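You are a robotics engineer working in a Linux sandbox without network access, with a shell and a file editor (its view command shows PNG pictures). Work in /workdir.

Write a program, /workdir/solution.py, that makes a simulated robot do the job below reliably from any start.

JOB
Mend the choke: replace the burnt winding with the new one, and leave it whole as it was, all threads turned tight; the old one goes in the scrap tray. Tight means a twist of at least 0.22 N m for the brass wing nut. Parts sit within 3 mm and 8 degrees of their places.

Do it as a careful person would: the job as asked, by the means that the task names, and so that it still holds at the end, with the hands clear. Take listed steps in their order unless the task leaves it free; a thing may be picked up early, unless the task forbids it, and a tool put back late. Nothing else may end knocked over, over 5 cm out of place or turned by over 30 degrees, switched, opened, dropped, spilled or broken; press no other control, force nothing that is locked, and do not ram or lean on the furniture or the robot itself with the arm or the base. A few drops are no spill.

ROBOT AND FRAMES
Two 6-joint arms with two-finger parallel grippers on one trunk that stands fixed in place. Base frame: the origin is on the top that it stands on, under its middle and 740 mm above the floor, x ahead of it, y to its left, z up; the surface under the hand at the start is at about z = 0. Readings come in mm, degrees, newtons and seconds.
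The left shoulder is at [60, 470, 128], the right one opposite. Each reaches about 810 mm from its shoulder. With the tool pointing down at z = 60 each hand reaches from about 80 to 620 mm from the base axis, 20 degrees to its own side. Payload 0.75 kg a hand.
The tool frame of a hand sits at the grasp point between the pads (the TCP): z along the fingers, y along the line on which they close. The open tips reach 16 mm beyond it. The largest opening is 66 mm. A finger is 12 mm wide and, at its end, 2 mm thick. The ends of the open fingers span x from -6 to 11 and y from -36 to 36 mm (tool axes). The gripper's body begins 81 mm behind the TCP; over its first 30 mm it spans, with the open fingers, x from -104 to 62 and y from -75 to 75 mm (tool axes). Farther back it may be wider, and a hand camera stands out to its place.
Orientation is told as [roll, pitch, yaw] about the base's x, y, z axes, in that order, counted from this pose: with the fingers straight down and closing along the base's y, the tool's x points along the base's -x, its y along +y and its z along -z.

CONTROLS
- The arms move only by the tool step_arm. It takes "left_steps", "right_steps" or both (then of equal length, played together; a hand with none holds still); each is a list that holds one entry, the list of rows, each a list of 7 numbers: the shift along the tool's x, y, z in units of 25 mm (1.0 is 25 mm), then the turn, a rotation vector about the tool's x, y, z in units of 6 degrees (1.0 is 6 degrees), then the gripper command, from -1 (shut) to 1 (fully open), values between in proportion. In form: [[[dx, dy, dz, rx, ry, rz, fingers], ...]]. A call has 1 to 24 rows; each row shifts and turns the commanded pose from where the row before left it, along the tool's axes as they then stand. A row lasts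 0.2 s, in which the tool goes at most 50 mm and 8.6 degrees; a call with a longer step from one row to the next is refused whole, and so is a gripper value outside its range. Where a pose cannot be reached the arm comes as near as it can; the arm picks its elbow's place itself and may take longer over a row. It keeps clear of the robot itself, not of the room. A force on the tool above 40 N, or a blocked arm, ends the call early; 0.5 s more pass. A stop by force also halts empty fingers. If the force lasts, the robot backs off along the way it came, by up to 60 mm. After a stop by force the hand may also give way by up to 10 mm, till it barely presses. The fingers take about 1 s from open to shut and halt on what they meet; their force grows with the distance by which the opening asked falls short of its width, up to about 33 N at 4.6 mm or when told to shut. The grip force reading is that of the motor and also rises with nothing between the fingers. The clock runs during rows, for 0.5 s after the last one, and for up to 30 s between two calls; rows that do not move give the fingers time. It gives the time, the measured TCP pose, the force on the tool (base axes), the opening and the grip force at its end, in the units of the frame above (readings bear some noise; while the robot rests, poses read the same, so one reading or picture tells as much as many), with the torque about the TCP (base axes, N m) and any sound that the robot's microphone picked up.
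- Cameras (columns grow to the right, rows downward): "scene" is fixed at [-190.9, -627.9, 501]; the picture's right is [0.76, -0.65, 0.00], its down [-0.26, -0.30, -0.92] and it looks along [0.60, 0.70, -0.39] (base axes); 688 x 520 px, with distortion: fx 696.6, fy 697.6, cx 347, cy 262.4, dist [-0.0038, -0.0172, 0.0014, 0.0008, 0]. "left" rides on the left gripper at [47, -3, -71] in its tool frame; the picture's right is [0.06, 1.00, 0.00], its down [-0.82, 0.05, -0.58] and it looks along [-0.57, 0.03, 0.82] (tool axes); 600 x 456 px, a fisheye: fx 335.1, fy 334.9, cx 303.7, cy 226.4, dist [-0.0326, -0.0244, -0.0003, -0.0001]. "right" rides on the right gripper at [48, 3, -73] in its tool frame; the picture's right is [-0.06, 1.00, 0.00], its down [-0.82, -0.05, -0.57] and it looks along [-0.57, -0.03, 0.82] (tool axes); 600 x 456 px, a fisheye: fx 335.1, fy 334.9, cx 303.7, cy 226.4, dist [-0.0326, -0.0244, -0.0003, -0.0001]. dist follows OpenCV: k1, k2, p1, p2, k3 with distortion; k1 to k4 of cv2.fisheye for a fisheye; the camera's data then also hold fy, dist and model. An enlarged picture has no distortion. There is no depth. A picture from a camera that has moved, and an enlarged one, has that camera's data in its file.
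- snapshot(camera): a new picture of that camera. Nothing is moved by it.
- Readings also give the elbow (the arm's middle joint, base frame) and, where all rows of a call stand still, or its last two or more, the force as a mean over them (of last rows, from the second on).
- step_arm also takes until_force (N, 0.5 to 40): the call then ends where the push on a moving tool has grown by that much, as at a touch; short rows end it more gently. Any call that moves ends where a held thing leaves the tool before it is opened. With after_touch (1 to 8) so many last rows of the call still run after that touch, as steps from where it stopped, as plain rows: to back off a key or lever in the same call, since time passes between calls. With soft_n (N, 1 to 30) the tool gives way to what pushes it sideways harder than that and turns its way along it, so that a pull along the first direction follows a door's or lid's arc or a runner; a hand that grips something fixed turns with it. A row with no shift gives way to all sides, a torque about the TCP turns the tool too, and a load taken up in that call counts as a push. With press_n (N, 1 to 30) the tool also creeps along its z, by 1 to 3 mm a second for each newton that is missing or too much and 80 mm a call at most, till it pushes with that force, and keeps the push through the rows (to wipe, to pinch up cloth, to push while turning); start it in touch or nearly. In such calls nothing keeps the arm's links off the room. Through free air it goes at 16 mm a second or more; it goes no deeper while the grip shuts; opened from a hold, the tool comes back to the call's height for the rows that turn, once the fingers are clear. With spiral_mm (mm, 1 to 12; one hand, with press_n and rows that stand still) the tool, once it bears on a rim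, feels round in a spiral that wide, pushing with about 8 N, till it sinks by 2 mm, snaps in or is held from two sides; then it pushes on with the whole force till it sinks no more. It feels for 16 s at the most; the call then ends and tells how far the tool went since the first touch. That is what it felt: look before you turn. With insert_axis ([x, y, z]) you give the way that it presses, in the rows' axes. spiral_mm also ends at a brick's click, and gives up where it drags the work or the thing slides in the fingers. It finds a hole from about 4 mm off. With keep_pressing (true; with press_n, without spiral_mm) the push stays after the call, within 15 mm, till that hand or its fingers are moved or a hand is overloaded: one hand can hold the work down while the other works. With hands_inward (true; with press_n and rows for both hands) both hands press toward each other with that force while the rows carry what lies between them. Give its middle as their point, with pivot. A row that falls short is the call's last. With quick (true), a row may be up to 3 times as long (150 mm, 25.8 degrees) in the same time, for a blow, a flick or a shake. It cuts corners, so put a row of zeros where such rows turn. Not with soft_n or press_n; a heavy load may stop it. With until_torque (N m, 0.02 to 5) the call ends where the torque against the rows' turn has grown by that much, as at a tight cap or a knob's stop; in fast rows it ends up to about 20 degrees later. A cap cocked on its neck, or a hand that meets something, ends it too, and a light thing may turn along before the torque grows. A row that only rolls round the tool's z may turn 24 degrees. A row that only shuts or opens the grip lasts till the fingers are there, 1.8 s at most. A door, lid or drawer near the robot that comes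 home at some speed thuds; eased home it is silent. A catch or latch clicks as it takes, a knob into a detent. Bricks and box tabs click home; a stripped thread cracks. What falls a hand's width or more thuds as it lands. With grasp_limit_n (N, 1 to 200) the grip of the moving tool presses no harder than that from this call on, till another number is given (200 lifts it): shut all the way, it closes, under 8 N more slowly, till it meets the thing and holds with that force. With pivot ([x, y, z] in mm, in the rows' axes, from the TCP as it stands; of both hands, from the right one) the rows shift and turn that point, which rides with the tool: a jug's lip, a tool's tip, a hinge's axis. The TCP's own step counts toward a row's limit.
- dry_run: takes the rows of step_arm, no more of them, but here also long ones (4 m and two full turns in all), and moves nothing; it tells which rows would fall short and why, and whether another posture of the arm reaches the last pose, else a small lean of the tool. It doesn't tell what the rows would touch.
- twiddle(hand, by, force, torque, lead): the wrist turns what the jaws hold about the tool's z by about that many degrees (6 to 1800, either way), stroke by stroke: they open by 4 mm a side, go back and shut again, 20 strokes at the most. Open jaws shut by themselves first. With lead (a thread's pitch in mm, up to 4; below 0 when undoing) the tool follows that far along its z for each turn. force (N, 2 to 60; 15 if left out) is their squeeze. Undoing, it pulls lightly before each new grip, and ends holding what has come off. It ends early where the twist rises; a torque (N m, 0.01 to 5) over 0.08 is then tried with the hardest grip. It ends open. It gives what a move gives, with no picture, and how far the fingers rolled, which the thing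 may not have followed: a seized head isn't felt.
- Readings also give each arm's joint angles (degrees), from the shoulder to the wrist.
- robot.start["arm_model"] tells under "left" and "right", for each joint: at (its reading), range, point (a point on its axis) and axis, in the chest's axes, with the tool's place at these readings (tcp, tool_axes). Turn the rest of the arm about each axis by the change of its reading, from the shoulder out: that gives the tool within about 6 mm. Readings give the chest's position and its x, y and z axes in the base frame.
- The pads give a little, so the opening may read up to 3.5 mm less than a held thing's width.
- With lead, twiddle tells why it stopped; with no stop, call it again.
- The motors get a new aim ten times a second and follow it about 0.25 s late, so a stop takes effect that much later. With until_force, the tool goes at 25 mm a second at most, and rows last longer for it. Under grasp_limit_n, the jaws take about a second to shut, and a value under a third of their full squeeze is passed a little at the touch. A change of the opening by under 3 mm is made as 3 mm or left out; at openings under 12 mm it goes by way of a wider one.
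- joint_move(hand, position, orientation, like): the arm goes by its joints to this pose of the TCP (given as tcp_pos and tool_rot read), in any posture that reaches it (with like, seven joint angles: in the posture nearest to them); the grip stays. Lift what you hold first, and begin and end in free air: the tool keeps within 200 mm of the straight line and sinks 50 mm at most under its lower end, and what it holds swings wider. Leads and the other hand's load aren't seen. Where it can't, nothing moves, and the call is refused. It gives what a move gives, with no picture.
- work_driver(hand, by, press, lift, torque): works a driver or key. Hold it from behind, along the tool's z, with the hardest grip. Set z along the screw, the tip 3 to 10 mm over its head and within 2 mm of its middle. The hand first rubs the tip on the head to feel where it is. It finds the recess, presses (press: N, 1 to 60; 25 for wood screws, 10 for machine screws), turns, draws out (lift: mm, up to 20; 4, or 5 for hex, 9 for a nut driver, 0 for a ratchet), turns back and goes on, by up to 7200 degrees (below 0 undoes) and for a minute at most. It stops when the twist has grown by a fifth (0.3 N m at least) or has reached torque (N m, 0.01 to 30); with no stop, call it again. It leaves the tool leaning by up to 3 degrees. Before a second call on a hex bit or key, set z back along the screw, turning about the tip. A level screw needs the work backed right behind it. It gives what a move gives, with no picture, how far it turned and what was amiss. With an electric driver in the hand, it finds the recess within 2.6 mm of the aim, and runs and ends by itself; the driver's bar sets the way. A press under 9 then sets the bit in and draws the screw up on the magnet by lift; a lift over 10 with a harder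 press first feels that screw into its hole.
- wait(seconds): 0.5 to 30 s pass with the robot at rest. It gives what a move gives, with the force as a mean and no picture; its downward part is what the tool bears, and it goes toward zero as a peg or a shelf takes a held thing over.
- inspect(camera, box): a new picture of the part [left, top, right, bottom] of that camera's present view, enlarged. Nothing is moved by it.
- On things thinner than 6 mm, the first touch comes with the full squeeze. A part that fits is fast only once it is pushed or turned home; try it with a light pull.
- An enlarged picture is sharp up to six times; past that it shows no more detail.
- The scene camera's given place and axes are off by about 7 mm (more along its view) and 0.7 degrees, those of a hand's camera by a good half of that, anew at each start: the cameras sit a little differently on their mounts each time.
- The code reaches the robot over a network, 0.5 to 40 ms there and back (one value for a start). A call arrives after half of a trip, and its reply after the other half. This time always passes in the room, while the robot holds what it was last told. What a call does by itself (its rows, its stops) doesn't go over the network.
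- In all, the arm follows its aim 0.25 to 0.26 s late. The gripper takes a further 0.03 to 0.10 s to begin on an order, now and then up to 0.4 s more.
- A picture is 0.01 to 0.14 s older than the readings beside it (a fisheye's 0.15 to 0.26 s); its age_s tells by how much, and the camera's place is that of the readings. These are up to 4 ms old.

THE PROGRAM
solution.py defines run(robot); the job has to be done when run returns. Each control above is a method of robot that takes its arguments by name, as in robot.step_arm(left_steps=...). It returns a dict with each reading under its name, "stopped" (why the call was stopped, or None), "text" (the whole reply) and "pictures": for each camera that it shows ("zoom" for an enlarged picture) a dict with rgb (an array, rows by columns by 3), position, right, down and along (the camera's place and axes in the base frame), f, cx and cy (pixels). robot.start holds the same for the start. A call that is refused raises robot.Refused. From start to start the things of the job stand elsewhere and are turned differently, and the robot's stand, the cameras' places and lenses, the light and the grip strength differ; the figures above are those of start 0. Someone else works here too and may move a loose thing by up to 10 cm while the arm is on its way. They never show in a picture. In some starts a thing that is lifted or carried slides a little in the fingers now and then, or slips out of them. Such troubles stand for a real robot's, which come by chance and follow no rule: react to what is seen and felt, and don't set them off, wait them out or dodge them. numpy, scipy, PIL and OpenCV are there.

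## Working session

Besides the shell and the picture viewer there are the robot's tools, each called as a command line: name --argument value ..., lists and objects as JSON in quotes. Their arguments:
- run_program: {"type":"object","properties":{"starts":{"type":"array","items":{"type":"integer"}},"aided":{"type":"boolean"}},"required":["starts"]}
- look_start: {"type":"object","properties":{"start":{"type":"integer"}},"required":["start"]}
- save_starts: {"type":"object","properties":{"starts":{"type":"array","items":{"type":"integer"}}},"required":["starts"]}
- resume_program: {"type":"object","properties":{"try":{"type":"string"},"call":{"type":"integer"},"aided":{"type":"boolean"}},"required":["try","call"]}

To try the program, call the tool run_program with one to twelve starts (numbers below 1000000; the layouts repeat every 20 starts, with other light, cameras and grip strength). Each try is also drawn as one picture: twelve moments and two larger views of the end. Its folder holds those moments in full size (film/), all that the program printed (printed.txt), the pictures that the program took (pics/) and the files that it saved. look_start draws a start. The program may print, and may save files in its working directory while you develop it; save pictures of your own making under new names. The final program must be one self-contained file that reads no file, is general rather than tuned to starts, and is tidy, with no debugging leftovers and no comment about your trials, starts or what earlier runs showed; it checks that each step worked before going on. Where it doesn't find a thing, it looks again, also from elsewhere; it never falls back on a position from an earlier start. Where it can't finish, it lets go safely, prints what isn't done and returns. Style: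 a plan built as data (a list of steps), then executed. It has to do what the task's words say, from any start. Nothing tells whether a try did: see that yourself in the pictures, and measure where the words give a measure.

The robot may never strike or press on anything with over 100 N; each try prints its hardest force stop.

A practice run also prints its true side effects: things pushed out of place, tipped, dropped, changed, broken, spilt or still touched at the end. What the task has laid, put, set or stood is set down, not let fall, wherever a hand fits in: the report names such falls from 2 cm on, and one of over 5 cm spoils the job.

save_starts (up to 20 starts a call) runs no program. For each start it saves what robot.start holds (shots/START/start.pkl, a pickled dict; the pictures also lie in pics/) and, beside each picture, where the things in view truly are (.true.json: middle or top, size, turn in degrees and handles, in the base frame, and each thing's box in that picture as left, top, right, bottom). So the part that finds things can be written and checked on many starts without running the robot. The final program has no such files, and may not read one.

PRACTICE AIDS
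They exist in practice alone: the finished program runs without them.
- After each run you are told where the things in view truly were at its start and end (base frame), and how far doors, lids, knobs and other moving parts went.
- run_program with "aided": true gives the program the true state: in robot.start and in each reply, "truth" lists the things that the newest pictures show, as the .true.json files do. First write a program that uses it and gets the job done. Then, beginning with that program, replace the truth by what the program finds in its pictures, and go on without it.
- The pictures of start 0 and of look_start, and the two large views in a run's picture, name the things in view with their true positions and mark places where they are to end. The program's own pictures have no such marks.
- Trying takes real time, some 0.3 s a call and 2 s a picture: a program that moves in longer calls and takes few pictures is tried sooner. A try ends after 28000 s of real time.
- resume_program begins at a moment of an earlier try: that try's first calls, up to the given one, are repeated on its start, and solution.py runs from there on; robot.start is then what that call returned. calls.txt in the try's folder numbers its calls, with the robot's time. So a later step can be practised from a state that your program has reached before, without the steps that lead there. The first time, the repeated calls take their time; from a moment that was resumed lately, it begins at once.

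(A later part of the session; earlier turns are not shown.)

```bash
cd /workdir; cat src/c_vision.py
```

```text
# ---------------------------------------------------------------- pictures

FAINT = 0.03        # the relative contrast of an edge that counts half


class View:
    """One picture with its lens."""

    def __init__(self, picture):
        self.f = np.array([picture['f'], picture.get('fy', picture['f'])])
        self.c = np.array([picture['cx'], picture['cy']])
        self.bend = picture['dist'] if picture.get('model') == 'fisheye' else None
        axes = np.c_[picture['right'], picture['down'], picture['along']]
        self.told = rigid(pose(picture['position'], axes))
        self.image = cv2.GaussianBlur(picture['rgb'].astype(np.float32), (0, 0), 0.7)
        self.size = np.array(self.image.shape[1::-1])
        self.maps = None

    def stretch(self, angle):
        k, a = self.bend, angle * angle
        return 1 + a * (k[0] + a * (k[1] + a * (k[2] + a * k[3])))

    def project(self, P):
        if self.bend is None:
            return P[..., :2] / np.maximum(P[..., 2:], 1.0) * self.f + self.c
        r = np.hypot(P[..., 0], P[..., 1]) + 1e-9
        angle = np.minimum(np.arctan2(r, P[..., 2]), 1.3)
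        return P[..., :2] * (angle * self.stretch(angle) / r)[..., None] * self.f + self.c

    def inside(self, U):
        ok = ((U > 4) & (U < self.size - 5)).all(-1)
        return ok if self.bend is None else ok & (norm((U - self.c) / self.f, axis=-1) < 0.93)

    def sample(self, U):
        return cv2.remap(self.image, U.astype(np.float32), None, cv2.INTER_LINEAR, borderMode=cv2.BORDER_REPLICATE)

    def tones(self):
        """Sorts the pixels by how their colour differs from the table's."""
        L = np.log(cv2.GaussianBlur(self.image, (0, 0), 1.0) + 6)
        colour = np.dstack([L[..., 0] - L[..., 1], L[..., 1] - L[..., 2], L.mean(2)])
        warm = (colour[..., 0] > 0.1) & (colour[..., 0] < 0.45) & (colour[..., 1] > 0.15) & (colour[..., 2] > 3.9)
        red, yellow, light = (colour - (np.median(colour[warm], 0) if warm.any() else 0)).transpose(2, 0, 1)
        return np.select([light < -1.05, red > 0.27, yellow > 0.17, (red < -0.075) | (yellow < -0.15)],
                         [DARK, RED, BRASS, PALE], WOOD).astype(np.uint8)

    def edge_maps(self):
        """How strong the edges of each of eight directions are near each pixel, from coarse to fine."""
        if self.maps is None:
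            image = cv2.GaussianBlur(self.image, (0, 0), 1.0)
            grey = image.mean(2, keepdims=True)
            image = np.concatenate([grey, 1.4 * (image - grey)], 2)
            gx, gy = cv2.Sobel(image, cv2.CV_32F, 1, 0) / 8, cv2.Sobel(image, cv2.CV_32F, 0, 1) / 8
            xx, xy, yy = (gx * gx).sum(2), (gx * gy).sum(2), (gy * gy).sum(2)
            power, angle = (xx + yy) / (grey[..., 0] + 40) ** 2, np.arctan2(2 * xy, xx - yy)
            layers = [power / (power + FAINT ** 2) * np.maximum(0, np.cos(angle - k * math.pi / 4)) ** 2
                      for k in range(8)]
            self.maps = [np.stack([cv2.GaussianBlur(cv2.dilate(m, np.ones((r, r))), (0, 0), r / 2) for m in layers])
                         for r in (9, 5, 3)]
        return self.maps

    def edges_across(self, U, along, reach):
        """The edges met on a line across each piece: the line's direction, their offsets and strengths."""
        across = np.c_[-along[:, 1], along[:, 0]] / (norm(along, axis=1)[:, None] + 1e-9)
        steps = np.arange(-reach - 2, reach + 3.0)
        grid = (U[:, None, None] + along[:, None, None] * np.linspace(-0.8, 0.8, 5)[:, None, None]
                + across[:, None, None] * steps[:, None])
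        profile = self.sample(grid.reshape(len(U), -1, 2)).reshape(len(U), 5, -1, 3).mean(1)
        slope = (profile[:, 2:] - profile[:, :-2]) / 2
        grey = slope.mean(2, keepdims=True)
        g = np.sqrt(grey[..., 0] ** 2 + 2 * ((slope - grey) ** 2).sum(2))
        a, b, c = g[:, :-2], g[:, 1:-1], g[:, 2:]
        power = (b / (profile[:, 2:-2].mean(2) + 40)) ** 2
        strength = np.where((b >= a) & (b > c), power / (power + FAINT ** 2), 0)
        return across, steps[2:-2] + (strength > 0) * 0.5 * (a - c) / np.minimum(a - 2 * b + c, -1e-6), strength


class Fit:
    """Where a shape was seen: its pose, the offset from the guess, the share of its edges that were
    found, the amount of edge in view and the information matrix of the offset."""

    def __init__(self, T, offset, score=0.0, amount=0.0, information=np.zeros((6, 6))):
        self.T, self.offset, self.score, self.amount, self.information = rigid(T), offset, score, amount, information


class Sight:
    """Pictures from one place of a camera, the wide one first.  `blinds` lists what may hide a shape,
    as (shape, pose, margin)."""

    def __init__(self, view, camera):
        self.views, self.camera, self.shows_choke = [view], camera, False

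    def pixels(self, view, P):
        return view.project(apply(inv(self.camera), P))

    def visible(self, shape, T, P, blinds):
        eye = apply(inv(T), self.camera[:3, 3])
        P = P + (eye - P) * (0.8 / norm(eye - P, axis=1))[:, None]
        ok = ~shape.hides(eye, P, -0.05)
        for other, at, margin in blinds:
            M = inv(at) @ T
            ok[ok] = ~other.hides(apply(M, eye), apply(M, P[ok]), margin)
        return ok

    def pieces(self, view, shape, T, blinds, length=10.0):
        """The visible edges cut into pieces of so many pixels: their middles, half lengths and weights."""
        eye, E = apply(inv(T), self.camera[:3, 3]), shape.edges
        one, two = [((eye - E[:, :3]) * E[:, k:k + 3]).sum(1) > 0 for k in (6, 9)]
        E = E[(one != two) | (one & (E[:, 12] > 0))]
        A, run = E[:, :3], E[:, 3:6] - E[:, :3]
        ray = A + run / 2 - eye
        seen = norm(np.cross(run, ray), axis=1) / (ray * ray).sum(1) * view.f[0]
        count = np.clip(np.round(seen / length), 1, 120).astype(int)
        i = np.repeat(np.arange(len(E)), count)
        k = np.arange(len(i)) - np.repeat(np.cumsum(count) - count, count)
        H = run[i] / count[i, None] / 2
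        P, W = A[i] + H * (2 * k[:, None] + 1), E[i, 13] * np.minimum(1, (seen / count)[i] / length)
        ok = view.inside(self.pixels(view, apply(T, P))) & (W > 0.03)
        ok[ok] = self.visible(shape, T, P[ok], blinds)
        return P[ok], H[ok], W[ok]

    def search(self, view, shape, guess, pivot, doubt, blinds, seed=0):
        """The likely offset (about the pivot, of covariance `doubt`) at which most edges agree."""
        P, H, W = self.pieces(view, shape, guess, blinds, 12.0)
        if len(P) < 4:
            return np.zeros(6)
        rng = np.random.default_rng(seed)
        if len(P) > 200:
            k = rng.choice(len(P), 200, replace=False, p=W / W.sum())
            P, H, W = P[k], H[k], np.ones(200)
        direction = direction_of(self.pixels(view, apply(guess, P + H)) - self.pixels(view, apply(guess, P)))
        Q, M, root = apply(inv(pivot) @ guess, P), inv(self.camera) @ pivot, np.linalg.cholesky(doubt)
        Z = np.vstack([np.zeros(6), rng.normal(size=(2500, 6)) * 1.2])
        for scale, step in ((0, 0.3), (0, 0.15), (1, 0.1), (1, 0.05), (2, 0.03), (2, 0)):
            D = Z @ root.T
            U = view.project(Q @ (M[:3, :3] @ turn(D[:, 3:])).transpose(0, 2, 1) + apply(M, D[:, :3])[:, None])
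            U = U.round().astype(int).clip(0, view.size - 1)
            score = view.edge_maps()[scale][direction, U[..., 1], U[..., 0]] @ W / W.sum() - 0.004 * (Z * Z).sum(1)
            best = Z[np.argsort(-score)[:30]]
            Z = np.vstack([best, np.repeat(best, 20, 0) + rng.normal(size=(600, 6)) * step])
        return root @ best[0]

    def refine(self, views, shape, guess, pivot, doubt, blinds, offset=np.zeros(6), widths=(4, 2.5, 1.5, 1)):
        """Draws the shape's edges onto the pictures' edges, looking ever nearer to them."""
        M, prior = inv(pivot) @ guess, np.linalg.inv(doubt)
        for width in widths:
            T, found = pivot @ twist(offset) @ M, []
            nudged = [pivot @ twist(offset + e) @ M for e in np.eye(6) * 0.01]
            for view in views:
                P, H, W = self.pieces(view, shape, T, blinds)
                if len(P) > 2:
                    U = self.pixels(view, apply(T, P))
                    along = self.pixels(view, apply(T, P + H)) - U
                    across, at, strength = view.edges_across(U, along, int(2.5 * width + 2))
                    J = [((self.pixels(view, apply(N, P)) - U) * across).sum(1) / 0.01 for N in nudged]
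                    found.append((np.array(J).T, at, strength, W))
            if not found:
                return Fit(guess, np.zeros(6))
            J, at, strength, W = map(np.concatenate, zip(*found))
            step = np.zeros(6)
            for _ in range(5):
                belief = strength * np.exp(-0.5 * ((at - (J @ step)[:, None]) / width) ** 2)
                total = belief.sum(1)
                weighted = J.T * (W * total / (total + 0.15) / width ** 2)
                information = weighted @ J
                step = np.linalg.solve(information + prior,
                                       weighted @ ((belief * at).sum(1) / (total + 1e-9)) - prior @ offset)
            offset = offset + step
        score = W @ (strength * np.exp(-0.5 * ((at - (J @ step)[:, None]) / 1.3) ** 2)).max(1) / W.sum()
        return Fit(pivot @ twist(offset) @ M, offset, score, W.sum(), information)

    def fit(self, shape, guess, pivot, doubt, blinds=(), searches=1):
        """The best of the fits that start from the guess itself and from some searches round it."""
        fits = []
        for k in range(searches + 1):
            start = self.search(self.views[0], shape, guess, pivot, doubt, blinds, k) if k else np.zeros(6)
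            fit = self.refine(self.views[:1], shape, guess, pivot, doubt, blinds, start)
            if len(self.views) > 1:
                fit = self.refine(self.views, shape, guess, pivot, doubt, blinds, fit.offset, (4, 2.5, 1.5, 1.2))
            fits.append(fit)
        return max(fits, key=lambda f: f.score - 0.002 * f.offset @ np.linalg.solve(doubt, f.offset))

    def tones_at(self, tones, P):
        U = self.pixels(self.views[0], P)
        V = U.round().astype(int).clip(0, self.views[0].size - 1)
        return np.where(self.views[0].inside(U), tones[V[..., 1], V[..., 0]], HIDDEN)

    def unexplained(self, blinds):
        """The picture's tones, with all that is known blotted out."""
        view = self.views[0]
        tones = view.tones()
        for shape, T, _ in blinds:
            for solid in shape.solids:
                U = self.pixels(view, apply(T, np.vstack([solid.corners, solid.skin])))
                outline = cv2.convexHull(U.astype(np.int32))
                cv2.fillConvexPoly(tones, outline, HIDDEN)
                cv2.polylines(tones, [outline], True, HIDDEN, 5)
        return tones

    def hunt(self, shape, rests, tones, count=4):
        """Likely poses, judged by the tones, of a shape that lies anywhere on the table in one of the rests."""
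        step = min(8, shape.radius / 4)
        places = table_grid(np.arange(110, 620, step), np.arange(-440, 441, step))
        places = places[self.tones_at(tones, places + [0, 0, shape.middle[2]]) & np.bitwise_or.reduce(shape.tones) > 0]
        near, found = table_grid(*[np.linspace(-1.6, 1.6, 31) * (shape.radius + 8)] * 2), []
        for rest in rests if len(places) else ():
            eye = apply(inv(rest), self.camera[:3, 3] - np.median(places, 0))
            front = np.flatnonzero(self.visible(shape, pose(np.median(places, 0)) @ rest, shape.points, ()))
            front = front[::len(front) // 80 + 1]
            ring = near[shape.hides(eye, apply(inv(rest), near), 12) & ~shape.hides(eye, apply(inv(rest), near), 3)]
            seen = self.tones_at(tones, places[:, None] + apply(rest, shape.points[front]))
            around = self.tones_at(tones, places[:, None] + ring[::len(ring) // 50 + 1])
            score = ((seen & shape.tones[front] > 0) * 1.0 - (seen == WOOD)).mean(1) + 0.5 * (around == WOOD).mean(1)
            found += [(score[k], pose(places[k]) @ rest) for k in np.argsort(-score)[:60] if score[k] > 0.45]
        best = []
        for _, T in sorted(found, key=lambda f: -f[0]):
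            if len(best) < count and all(norm(gap(T, B)[:3]) > shape.radius / 2
                                         or norm(gap(T, B)[3:]) > 20 for B in best):
                best.append(T)
        return best

    def find(self, shape, rests, blinds, height=2.0, tilt=0.7):
        """The pose of a shape that lies anywhere in view, or None; so unsure are its height and tilt."""
        tones, fits = self.unexplained(blinds), []
        for T in self.hunt(shape, rests, tones):
            reach = min(10, shape.radius / 3)
            for scale in (1, 0.7, 0.4):
                doubt = spread(reach, reach, height, tilt, tilt, 0.01 if shape is BUSH else 9) * scale ** 2
                fit = self.fit(shape, T, pose(apply(T, shape.middle)), doubt, blinds, 2)
                T = fit.T
            front = self.visible(shape, T, shape.points, ())
            seen = self.tones_at(tones, apply(T, shape.points[front]))
            in_view, right = (seen != HIDDEN).mean(), (seen & shape.tones[front] > 0).mean()
            note('    candidate', fit.score, fit.amount, in_view, right / (in_view + 1e-6), T[:3, 3], yaw_of(T))
            if fit.score > 0.6 and in_view > (0.4 if fit.amount > 150 else 0.6) and right > 0.55 * in_view:
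                fits.append(fit)
                if fit.score > 0.68 and fit.amount > 150:
                    break
        return max(fits, key=lambda f: f.score).T if fits else None


class Evidence:
    """What a picture says for or against points and edges that would belong to none of the known things."""

    def __init__(self, sight, blinds):
        self.view, self.back = sight.views[0], inv(sight.camera)
        self.eye, self.tones = sight.camera[:3, 3], self.view.tones()
        self.known = sight.unexplained(blinds) == HIDDEN
        self.depth = np.full(self.known.shape, np.inf, np.float32)
        depth, strange = self.depth.copy(), np.ones((8, *self.known.shape), np.float32)
        for shape, T, _ in blinds[1:]:
            _, pixel, seen = self.pixels(apply(T, shape.points))
            np.minimum.at(depth, pixel, np.where(seen, norm(apply(T, shape.points) - self.eye, axis=1) + 20, np.inf))
            P, H, _ = sight.pieces(self.view, shape, T, [blind for blind in blinds if blind[1] is not T])
            A, B = [sight.pixels(self.view, apply(T, ends)) for ends in (P - H, P + H)]
            for a, b, k in zip(A.round().astype(int), B.round().astype(int), direction_of(B - A)):
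                for layer in (k - 1, k, k + 1):
                    cv2.line(strange[layer % 8], a, b, 0.35, 7)
        self.depth[self.known] = cv2.erode(depth, np.ones((11, 11)))[self.known]
        self.depth[sight.unexplained(blinds[:1]) == HIDDEN] = 0
        self.edges = [(edges * strange - 0.25).astype(np.float16) for edges in self.view.edge_maps()]
        self.view.maps = None

    def pixels(self, P):
        """Where the points fall in the picture, their pixels, and whether they can be seen."""
        Q = apply(self.back, P)
        U = self.view.project(Q)
        pixel = tuple(np.moveaxis(U.round().astype(int).clip(0, self.view.size - 1), -1, 0)[::-1])
        return U, pixel, self.view.inside(U) & (norm(Q, axis=-1) < self.depth[pixel])

    def by_tones(self, P, tones):
        _, pixel, seen = self.pixels(P)
        return (seen * np.where(self.tones[pixel] & tones > 0, 1 - 0.7 * self.known[pixel], -1)).mean(1)

    def by_edges(self, A, B, normals, scale):
        (U, pixel, seen), V = self.pixels(A), self.view.project(apply(self.back, B))
        front = np.logical_or(*[((self.eye - A) * normal).sum(2) > 0 for normal in normals])
        return (self.edges[scale][(direction_of(V - U), *pixel)] * seen * front).sum(1, float) / (front.sum(1) + 1)


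class Rummage:
    """The search for a shape that lies anyhow: on its side, leaning, or on other things.  Random poses are
    laid on the ground, and those that agree best with all the evidence are bred.  Poses are kept as arrays:
    R of the shape's axes and p of its middle."""

    def __init__(self, evidence, shape, ground):
        self.evidence, self.shape, self.ground = evidence, shape, ground
        self.rng = np.random.default_rng(len(evidence))
        skin = np.vstack([np.c_[s.skin - shape.middle, np.full(len(s.skin), s.tone)] for s in shape.solids])
        skin = self.rng.choice(skin, 40, replace=False)
        self.skin, self.tone = skin[:, :3], skin[:, 3].astype(int)
        E = shape.edges[shape.edges[:, 12] > 0]
        length = np.r_[0, np.cumsum(norm(E[:, 3:6] - E[:, :3], axis=1))]
        k, share = np.divmod(np.interp((np.arange(90) + 0.5) / 90 * length[-1], length, np.arange(len(length))), 1)
        E = E[k.astype(int)]
        run, self.normals = E[:, 3:6] - E[:, :3], (E[:, 6:9], E[:, 9:12])
        self.edge, self.run = E[:, :3] + run * share[:, None] - shape.middle, run / norm(run, axis=1)[:, None]

    def scatter(self, last, n=10000):
        """Poses on the ground, most of them near the last one, and their scores."""
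        rng = self.rng
        p = np.where(rng.random((n, 1)) < 0.6, apply(last, self.shape.middle) + rng.normal(size=(n, 3)) * [50, 50, 0],
                     rng.uniform([110, -440, 0], [660, 440, 0], (n, 3)))
        yaw = np.where(rng.random(n) < 0.4, yaw_of(last) + 12 * rng.normal(size=n), rng.uniform(0, 360, n))
        tilt = rng.normal(size=(n, 2)) * rng.choice([0, 8, 30], (n, 2)) + rng.choice([0, 0, 90], (n, 1)) * [1, 0]
        R = Rotation.from_euler('xyz', np.c_[tilt, yaw], degrees=True).as_matrix()
        p[:, 2] += self.ground.lack(placed(R, p, self.skin), 0)
        return R, p, sum(e.by_tones(placed(R, p, self.skin[:12]), self.tone[:12]) for e in self.evidence)

    def score(self, R, p, scale):
        P, A, B = [placed(R, p, points) for points in (self.skin, self.edge, self.edge + self.run)]
        normals, sunk = [placed(R, 0 * p, normal) for normal in self.normals], self.ground.lack(P, 0)
        at_robots_feet = (p[:, 0] < 100) | (np.hypot(p[:, 0] - 60, abs(p[:, 1]) - 470) < 170)
        return (sum(e.by_edges(A, B, normals, scale) + 0.3 * e.by_tones(P, self.tone) for e in self.evidence)
                - 0.02 * (sunk - 3).clip(0) + 0.005 * sunk.clip(None, 0) - len(self.evidence) * at_robots_feet)

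    def breed(self, R, p, score, keep, step, scale):
        """Variations on the best poses, each of another kind, and their scores."""
        order, size = np.argsort(-score)[:30000], np.ptp(self.shape.points, axis=0)
        axis = R[order, :, 0] * np.sign(R[order, :1, 0])
        kind = np.c_[p[order] / (8 + size[0] / 16), 5 * axis, 2 * abs(R[order, 2, 2])]
        best = order[np.sort(np.unique(kind.round(), axis=0, return_index=True)[1])[:keep]]
        parents = np.tile(best, max(2, 3000 // keep))
        D = self.rng.normal(size=(len(parents), 6)) * self.rng.uniform(0, step, (len(parents), 1))
        D[:len(best)] = 0
        p = p[parents] + np.einsum('nij,nj->ni', R[parents], D[:, :3] * (2 + size / 20))
        R = R[parents] @ turn(np.degrees(D[:, 3:] * 5 / [size[1], size[0], size[0]]))
        return R, p, self.score(R, p, scale)

    def poses(self, last, count=4):
        R, p, score = map(np.concatenate, zip(*[self.scatter(last) for _ in range(24)]))
        for stage in [(4000, 2, 0), (1000, 2, 0)] + [(250, 1.5, 0)] * 4 + [(100, 0.8, 1)] * 4 + [(50, 0.4, 2)] * 3:
            R, p, score = self.breed(R, p, score, *stage)
        best = []
        for i in np.argsort(-score):
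            if len(best) < count and all(norm(p[i] - p[k]) > self.shape.radius / 4
                                         or abs(R[i].T @ R[k]).diagonal().min() < 0.96 for k in best):
                best.append(i)
        note('  rummage', score[best], p[best].round())
        return [pose(p[i], R[i]) @ pose(-self.shape.middle) for i in best]


def polish(looks, shape, T):
    """Fits a shape to one (sight, blinds) after another; gives the mean score and the pose."""
    for scale in (1, 0.25):
        fits = []
        for sight, blinds in looks:
            doubt = spread(3, 3, 3, 6, 4, 0.01 if shape is BUSH else 4) * scale
            fits.append(sight.fit(shape, T, T @ pose(shape.middle), doubt, blinds, int(scale)))
            if fits[-1].score > 0.45 and fits[-1].amount > 20:
                T = fits[-1].T
    return sum(fit.score * fit.amount for fit in fits) / (sum(fit.amount for fit in fits) + 10), T


def placed(R, p, P):
    return P @ R.transpose(0, 2, 1) + p[:, None]


def direction_of(along):
    """Which of the eight edge maps belongs to an edge that runs this way in the picture."""
    return np.round(np.arctan2(along[..., 0], -along[..., 1]) / np.pi * 8).astype(int) % 8


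def table_grid(xs, ys):
    x, y = np.meshgrid(xs, ys)
    return np.c_[x.ravel(), y.ravel(), np.zeros(x.size)]
```

```bash
cd /workdir; cat src/e_plan.py src/b_shapes.py; cat dev/data.py dev/thefts.py; ls dev runs | tail -120 | tr '\n' ' '
```

```text
# ---------------------------------------------------------------- parts and ways

def grips(height, yaws, offset=2.5):
    """Poses of the tool in a part's frame, with the finger tips so high above its underside."""
    return [pose([0, 0, height + 16], turn([0, 0, yaw]) @ DOWN) @ pose([-offset, 0, 0]) for yaw in yaws]


WING_GRIPS, HUB_GRIPS = grips(3.5, (90, 270), 0), grips(3.2, (0, 180), 0)     # only the second bears much twist
BUSH_GRIPS = grips(2.5, (0, 90, 180, 270))
LEANS = [0, 12, -12, 24, -24, 34, -34, 44, -44]                               # about the line between the fingers
ROUND_NUT = 49.4        # the opening at which the fingers can turn round a nut


class Part:
    """A loose thing: where it belongs on the choke, how high its underside must be to be free of it, its
    usual grips, and the axes across which the fingers can take it."""

    def __init__(self, name, shape, seat=None, free_z=0.0, usual=(), spans=(), kg=0.0):
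        self.name, self.shape, self.seat, self.free_z = name, shape, seat, free_z
        self.grips, self.spans, self.kg = usual, np.array(spans), kg
        self.T, self.lost, self.hand, self.held = None, True, None, None
        self.undone = 0.0

    def where(self):
        return self.hand.tool() @ self.held if self.hand else self.T

    def aloft(self, T=None):
        """Whether it is up on the choke, not down on the table."""
        return self.shape.bottom(self.T if T is None else T) > 15

    def covers(self, other):
        """Whether its place on the choke is above the other part's."""
        return self.seat[2, 3] > other.seat[2, 3] and abs(self.seat[0, 3] - other.seat[0, 3]) < 100

    def width(self, grip):
        return np.ptp(self.shape.points @ self.spans[abs(self.spans @ grip[:3, 1]).argmax()])

    def opening(self, grip):
        return min(OPEN, self.width(grip) + 16)

    def turned(self, T, angles):
        return T @ pose(self.shape.middle, turn(angles)) @ pose(-self.shape.middle)

    def found(self, T):
        """Takes in that it was seen at this pose, which it may fit upside down or end for end."""
        T = self.turned(T, [180 * (T[2, 2] < 0 and self.shape is not NUT), 0, 0])
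        T = self.turned(T, [0, 0, 180 * (T[:3, 0] @ self.T[:3, 0] < 0)])
        self.T, self.lost = raised(T, max(0, -1 - self.shape.bottom(T))), False

    def twins(self, T):
        """The pose, and the one that looks much the same."""
        return [T] + [self.turned(T, angles) for shape, angles in ((YOKE, [90, 0, 0]), (NEW_WINDING, [0, 0, 90]),
                                                                   (BURNT_WINDING, [0, 0, 90])) if self.shape is shape]

    def odd_grips(self, ground, leans=LEANS):
        """More grips on the part as it lies: leaning, shallow, off its middle or across other faces."""
        bite, found = self.shape.middle[2] - apply(self.grips[0], TIPS)[2], []
        shifts, backs = (0, 22, -22) if self.shape.radius > 50 else (0,), (0, 9) if self.shape is YOKE else (0,)
        for y in np.vstack([self.spans, -self.spans]) @ self.T[:3, :3].T:
            if abs(y[2]) > 0.65:
                continue
            z = -upward(y)
            for lean, shift, back in product(leans, shifts, backs):
                pad = apply(self.T, self.shape.middle + [shift, 0, 0]) + z * (bite - back - 4)
                tool = pose(pad, np.c_[np.cross(y, z), y, z] @ turn([0, lean, 0])) @ pose([-3, 0, -12])
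                P = hand_points(self.opening(inv(self.T) @ tool))
                rise = max(0.0, ground.lack(apply(tool, P[P[:, 2] > 15]), 0) + 1.5)
                grip = inv(self.T) @ pose(-z * rise) @ tool
                if rise < 3.6 and apply(inv(grip), self.shape.points)[:, 2].min() > -50:
                    found.append(grip)
        return found

    def touches(self):
        """Poses of the tool with its shut finger tips on top of the part as it lies, the likeliest to serve first."""
        frame = flat(pose(apply(self.T, self.shape.middle), self.T[:3, :3]))
        P, found = apply(inv(frame) @ self.T, self.shape.points), []
        for along, lean, across in product((0, 0.9, -0.9), LEANS, (0, 0.6, -0.6)):
            point = P.max(0) * [along, across, 0]
            point[2] = P[np.argsort(norm((P - point)[:, :2], axis=1))[:15], 2].max()
            found += [frame @ pose(point, turn([0, 0, yaw]) @ DOWN @ turn([0, lean, 0])) @ pose([-3, 0, -16])
                      for yaw in (90, -90, 0, 180)]
        return found

    def landings(self, spot, grip):
        """How the part may be let go at a spot: upright, or if the hand would then lean too far, so little
        short of it that it falls upright by itself."""
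        tool, points = spot @ grip, self.shape.points
        lean, axis = 180 - tilt_of(tool), np.cross(tool[:3, 2], [0, 0, -1])
        if lean < 48:
            return [spot]
        most = math.degrees(math.atan2(points[points[:, 2] < 0.1, 1].max(), self.shape.middle[2])) - 10
        poses = [pose(spot[:3, 3], turn(axis / norm(axis) * slant) @ spot[:3, :3])
                 for slant in (0.6 * most, 0.8 * most, most) if lean - slant < 58]
        return [raised(T, -self.shape.bottom(T)) for T in poses]


def upward(y):
    """The steepest way up between two fingers that close along y."""
    up = np.array([0, 0, 1]) - y * y[2]
    return up / norm(up)


def make_parts():
    across, middle, (x, y, z) = grips(32, (0, 180)), pose([0, 0, WINDING_Z]), np.eye(3)
    round_about = [turn([0, 0, yaw])[0] for yaw in range(0, 180, 15)]
    parts = [Part('tray', TRAY),
             Part('new winding', NEW_WINDING, middle, LEG_TOP, across, (x, y, z), 0.2),
             Part('burnt winding', BURNT_WINDING, middle, LEG_TOP, across, (x, y, z), 0.2),
             Part('yoke', YOKE, pose([0, 0, LEG_TOP]), PIN_TOP, grips(7, (0, 180)), (y, z), 0.5),
             Part('bar', BAR, pose([0, 0, BAR_Z]), STUD_TOP, grips(2, (0, 180)), (y, z), 0.25)]
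    for side, at in (('left', -STUD_X), ('right', STUD_X)):
        parts += [Part(side + ' bush', BUSH, pose([at, 0, BUSH_Z]), STUD_TOP, BUSH_GRIPS, round_about + [z]),
                  Part(side + ' nut', NUT, pose([at, 0, NUT_Z]), STUD_TOP, WING_GRIPS, (x, y))]
    return {part.name: part for part in parts}


class Ground:
    """The heights of what stands on the table, but for what is thinner than so many cells."""

    CELL, CORNER, SIZE = 2.0, np.array([-100, -600]), np.array([500, 600])

    def __init__(self, things, thinnest=1):
        top = np.zeros(self.SIZE[::-1], np.float32)
        solids = [apply(T, solid.corners) for shape, T in things for solid in shape.solids]
        for P in sorted(solids, key=lambda P: P[:, 2].max()):
            cv2.fillConvexPoly(top, cv2.convexHull(self.cells(P)), float(P[:, 2].max()))
        self.maps = {0: cv2.morphologyEx(top, cv2.MORPH_OPEN, np.ones((thinnest, thinnest)))}

    def cells(self, P):
        return ((P[..., :2] - self.CORNER) / self.CELL).round().clip(0, self.SIZE - 1).astype(np.int32)

    def height(self, P, margin):
        if margin not in self.maps:
            disc = cv2.getStructuringElement(cv2.MORPH_ELLIPSE, (2 * int(margin / self.CELL) + 1,) * 2)
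            self.maps[margin] = cv2.dilate(self.maps[0], disc)
        cells = self.cells(P)
        return self.maps[margin][cells[..., 1], cells[..., 0]]

    def lack(self, P, margin):
        """By how much the points would have to rise to be clear of all within the margin."""
        return (self.height(P, margin) - P[..., 2]).max(-1)

    def admits(self, tool, opening, margin):
        """Whether the gripper has room there, its body with that margin."""
        P = hand_points(opening)
        tips = P[:, 2] > -25
        return self.lack(apply(tool, P[tips]), 2) < 1.5 and self.lack(apply(tool, P[~tips]), margin) < -6


def hand_points(opening):
    return np.vstack([gripper_shape(round(opening)).points, HOUSING.points])


def route(hand, start, goal, ground, body, floor=0.0):
    """Postures that lead from start to goal in an arch over what stands between, or None."""
    postures = [start] + hand.line(start, goal, 15)
    poses = [hand.tool(q) for q in postures]
    lifts = [max(0.0, ground.lack(apply(T, body), 14) + 11, ground.lack(hand.chain.forearm(q), 40) + 11,
                 floor + 16 - T[2, 3]) for q, T in zip(postures, poses)]
    run = np.cumsum([0] + [norm(gap(A, B) * [1, 1, 0, 1, 1, 1]) + 1e-3 for A, B in zip(poses, poses[1:])])
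    height = np.array([T[2, 3] for T in poses]) + lifts
    corners = [0]
    while corners[-1] < len(poses) - 1:
        i = corners[-1]
        slope = (height[i + 1:] - height[i]) / (run[i + 1:] - run[i])
        corners.append(i + 1 + np.flatnonzero((slope.max() - slope) * (run[i + 1:] - run[i]) < 3)[-1])
    tools = [raised(poses[i], lifts[i]) for i in corners if lifts[i] > 3 or 0 < i < corners[-1]]
    way = [hand.solve(hand.ease(T) if ground.lack(apply(hand.ease(T), body), 14) < -5 else T, goal) for T in tools]
    if any(q is None for q in way):
        return route(hand, start, goal, ground, body) if floor else None
    return way + [goal]


STUD_X, STUD_TOP, LEG_X, LEG_TOP, PIN_TOP = 86.0, 127.0, 52.0, 74.0, 82.0
WINDING_Z, BAR_Z, BUSH_Z, NUT_Z, THREAD_Z = 26.0, 96.0, 105.0, 114.0, 120.3


def winding_solids(flange_tone, wire_tone, x=0.0, z=0.0):
    flange, at = rectangle(46, 48, 3, (x, 0)), (x, 0)
    return [prism(flange, z, z + 2.3, 1, flange_tone), prism(flange, z + 43.7, z + 46, 1, flange_tone),
            prism(rectangle(43, 45, 8, at), z + 2, z + 44, 0, wire_tone),
            prism(rectangle(43.9, 45.9, 8.4, at), z + 16.5, z + 29.6, 1, wire_tone)]


def winding_shape(flange_tone, wire_tone):
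    hole = rectangle(23, 24.8)
    return Shape(winding_solids(flange_tone, wire_tone), [rim(hole, 46), rim(hole, 0, -1)])


def core_shape():
    solids = [prism(rectangle(203.4, 83), 0, 3.8), prism(rectangle(150, 47.2), 23.8, 26),
              prism(rectangle(150, 30), 3, 24, 0, PALE | DARK),
              prism(rectangle(22, 24), 26, LEG_TOP - 2, 0, PALE | DARK)]
    for side in (-1, 1):
        stud, leg = (side * STUD_X, 0), (side * LEG_X, 0)
        solids += winding_solids(PALE, RED | BRASS, side * LEG_X, WINDING_Z)
        solids += [prism(circle(2.5, leg), LEG_TOP - 2, PIN_TOP, 0), prism(circle(2.9, stud), 3, STUD_TOP - 1.5),
                   prism(circle(2.9, stud), STUD_TOP - 1.5, STUD_TOP, top=circle(2, stud))]
    return Shape(solids)


def nut_shape():
    wing = [(6.8, 2.9), (12.6, 4.9), (16.7, 10.9), (16.7, 16.5), (14.5, 19.4), (10, 18.4), (4.9, 8.4)]
    wings = [Solid([(side * x, y, z) for x, z in wing for y in (-1.5, 1.5)], 1, BRASS) for side in (-1, 1)]
    return Shape([prism(circle(6.95), 0, 9, 1, BRASS)] + wings, [rim(circle(4), 9)])


def drilled(solid, radius, x, height):
    holes = [circle(radius, (side * x, 0)) for side in (-1, 1)]
    return Shape([solid], [rim(hole, z, up) for hole in holes for z, up in ((height, 1), (0, -1))])


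def tray_shape():
    walls = [prism(rectangle(170, 3, at=(0, side * 58.5)), 0, 32, 0, RED | DARK) for side in (-1, 1)]
    walls += [prism(rectangle(3, 120, at=(side * 83.5, 0)), 0, 32, 0, RED | DARK) for side in (-1, 1)]
    return Shape([prism(rectangle(164, 114, 8), 0, 4, 0, RED)] + walls,
                 [rim(rectangle(170, 120, 9.5), 32), rim(rectangle(165.6, 115.6, 7.3), 32, 1, 0.5)])


CORE = core_shape()
NUT = nut_shape()
BUSH = Shape([prism(circle(8), 0, 9)])
BAR = drilled(prism(rectangle(192, 20, 3), 0, 9), 3.65, STUD_X, 9)
YOKE = drilled(prism(rectangle(126, 24), 0, 22, 1, PALE | DARK), 2.95, LEG_X, 22)
NEW_WINDING = winding_shape(PALE, RED | BRASS)
BURNT_WINDING = winding_shape(DARK | PALE, DARK | PALE)
TRAY = tray_shape()


@lru_cache(None)
def gripper_shape(opening):
    """The fingers and the body in the tool's frame; the fingers' outline makes its edges."""
    solids, outline = [], []
    for side in (-1, 1):
        def at(x, y, z):
            return [x, side * (y + opening / 2), z]
        near, far, back = at(8.4, -0.1, 16), at(-1.65, -0.1, 16), at(8.4, 1.5, 16)
        shoulder, heel = at(17, 20.6, -27), at(-23.6, 6.1, -45)
        solids.append(Solid([near, far, back, at(-1.65, 1.5, 16), at(17, 4.3, -27), shoulder, heel,
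                             at(-23.6, 25, -45), at(-26, 7, -56), at(19, 30, -56), at(19, 7, -56)], 0))
        knuckle = [(17, -30), (22, -35), (24.5, -41), (24, -48), (21, -80), (-21, -80), (-21, -50)]
        solids.append(Solid([at(x, y, z) for x, z in knuckle for y in (5.2, 29)], 0))
        outline += [a + b + [1, 0, -1, 1, 0, -1, 1, 1]
                    for a, b in ((near, far), (near, back), (back, shoulder), (far, heel))]
    solids.append(prism(rectangle(55, 150, at=(-5, 0)), -110, -81, 0, samples=400))
    return Shape(solids, [np.array(outline, float)])


HOUSING = Shape([prism(rectangle(166, 70, at=(-21, 0)), -120, -81, 0, samples=600),
                 prism(rectangle(44, 44, at=(52, 0)), -100, -62, 0),
                 prism(rectangle(70, 80), -225, -120, 0, samples=400)])


import os; os.environ['OMP_NUM_THREADS']='1'
import sys; sys.path.insert(0,'/workdir')
import pickle, numpy as np, cv2
from lib import *
np.set_printoptions(precision=2, suppress=True, linewidth=200)
def load(run):
    return {d['name'][:-4]:d for d in pickle.load(open(f'/workdir/runs/{run}/data.pkl','rb'))}
def sight_of(d):
    if 'sight' not in d:
        vs=[View({**p,'rgb':cv2.imdecode(p['rgb'],1)}) for p in d['pics']]
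        s=Sight(vs[0],d['camera']); s.views=vs; d['sight']=s
    return d['sight']
def blinds_of(d,*but):
    P=make_parts()
    b=[(gripper_shape(round(d['opening'])),d['tool'],1.2)]+[(P[n].shape,T,0) for n,T in d['things'].items() if n not in but]
    return b if 'core' in but or d['choke'] is None else b+[(CORE,d['choke'],0)]
def overlay(sight, items, blinds=(), k=1, views=None):
    ims = []
    for v in views or sight.views:
        im = cv2.resize(v.image.clip(0,255).astype(np.uint8),None,fx=k,fy=k,interpolation=cv2.INTER_CUBIC)
        for i, (sh, T) in enumerate(items):
            P, H, W = sight.pieces(v, sh, T, list(blinds)+[(s,t,0) for s,t in items if t is not T])
            for a, b in zip(sight.pixels(v, apply(T, P-H*.3)), sight.pixels(v, apply(T, P+H*.3))):
                cv2.line(im, tuple((((a+.5)*k-.5)*16).astype(int)), tuple((((b+.5)*k-.5)*16).astype(int)), [(0,255,0),(0,255,255),(255,0,255)][min(i,2)], 1, cv2.LINE_AA, 4)
        ims.append(cv2.copyMakeBorder(im, 0, int(600*k)-im.shape[0], 0, 0, 0))
    return np.hstack(ims)
def save(ims,cols=2,name='/tmp/m.png'):
    h=max(i.shape[0] for i in ims); w=max(i.shape[1] for i in ims)
    ims=[cv2.copyMakeBorder(i,0,h-i.shape[0],0,w-i.shape[1],0) for i in ims]
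    while len(ims)%cols: ims.append(ims[0]*0)
    cv2.imwrite(name,np.vstack([np.hstack(ims[i:i+cols]) for i in range(0,len(ims),cols)])[...,::-1])
def scan(recs, make, x0, steps, doubt, but=None, T=None, rounds=3):
    """coordinate search on shape parameters"""
    def f(x):
        sh=make(*x); tot=0
        for d in recs:
            s=sight_of(d); t=d['T'] if T is None else T(d)
            fit=s.refine(s.views,sh,t,t,doubt,blinds_of(d,but or d['part']),widths=(2,1.2)); tot+=fit.score
        return tot/len(recs)
    x=np.array(x0,float); best=f(x); st=np.array(steps,float)
    for r in range(rounds):
        for i in range(len(x)):
            if not st[i]: continue
            for sg in (1,-1):
                imp=False
                while True:
                    y=x.copy(); y[i]+=sg*st[i]; v=f(y)
                    if v>best+1e-5: x,best,imp=y,v,True
                    else: break
                if imp: break
        st/=2
    return x,best

# ======== theft harness: the robot itself moves a placed part away, then forgets that it did
PENDING=['new winding','yoke','bar','left bush','right nut','burnt winding']
def steal(job,part):
    PENDING.remove(part.name); was=part.T.copy(); rng=np.random.default_rng(int(abs(job.choke[0,3])*1000)+len(PENDING))
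    ground=Ground(job.things(part)); goals=[]
    for _ in range(400):
        a=rng.uniform(0,360); T=flat(pose(turn([0,0,a])@[rng.uniform(85,135),0,0])@was)
        if ground.height(apply(T,part.shape.points),12).max()==0 and T[0,3]>200: goals.append(T)
    log('THEFT',part.name,len(goals))
    job.bring(part,goals[:12],lambda: part.shape.bottom(part.T)<3.2 and norm(gap(part.T,was)[:2])>60)
    log('STOLEN',part.name,part.T[:3,3].round(),'from',was[:3,3].round()); part.T=was
_seat,_check=Job.seat,Job.check
FLIP=[True]
def seat(job,part):
    if FLIP.pop() if FLIP else False: part.T=part.twins(part.T)[1]; log('FLIPPED')
    if part.name=='left bush' and PENDING[:1]==['bar']: steal(job,job.parts['bar'])
    _seat(job,part)
    if PENDING[:1]==[part.name] and part.name!='bar' and (part.name!='yoke' or BACK[0]): steal(job,part)
    elif part.name=='new winding': BACK[0]=True
BACK=[False]
def check(job,*parts):
    if PENDING[:1]==['burnt winding'] and parts[-1].name=='burnt winding': steal(job,parts[-1])
    _check(job,*parts)
Job.seat,Job.check=seat,check
002_start8 003_start3 004_start3 005_start0 005_start12 005_start3 006_start3 007_start3 008_start3 009_start3 009_start4 009_start6 009_start7 010_start3 011_start20 011_start25 011_start27 011_start32 012_start20 012_start25 012_start27 012_start32 013_start20 014_start20 015_start20 016_start32 016_start41 016_start42 016_start43 016_start44 016_start45 016_start46 016_start50 017_start41 018_start41 019_start41 020_start47 020_start48 020_start49 020_start51 020_start52 020_start53 020_start54 020_start55 020_start56 020_start57 020_start58 020_start59 021_start53 021_start60 022_start61 022_start62 022_start72 022_start74 023_start63 023_start65 023_start72 023_start74 024_start32 024_start50 024_start52 024_start53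 024_start54 024_start64 024_start66 024_start67 024_start68 024_start69 024_start70 024_start71 025_start53 025_start75 025_start76 025_start77 025_start78 025_start79 025_start80 025_start81 025_start82 025_start83 025_start84 025_start85 026_start100 026_start101 026_start102 026_start103 026_start104 026_start105 026_start106 026_start107 026_start108 026_start109 026_start110 026_start111 027_start112 027_start113 027_start114 027_start115 027_start116 027_start117 027_start118 027_start119 027_start120 027_start121 027_start122 027_start123 028_start124 028_start125 028_start130 028_start132 029_start126 029_start137 029_start152 030_start146 030_start157 030_start172 031_start127 031_start134 031_start150 031_start192 
```

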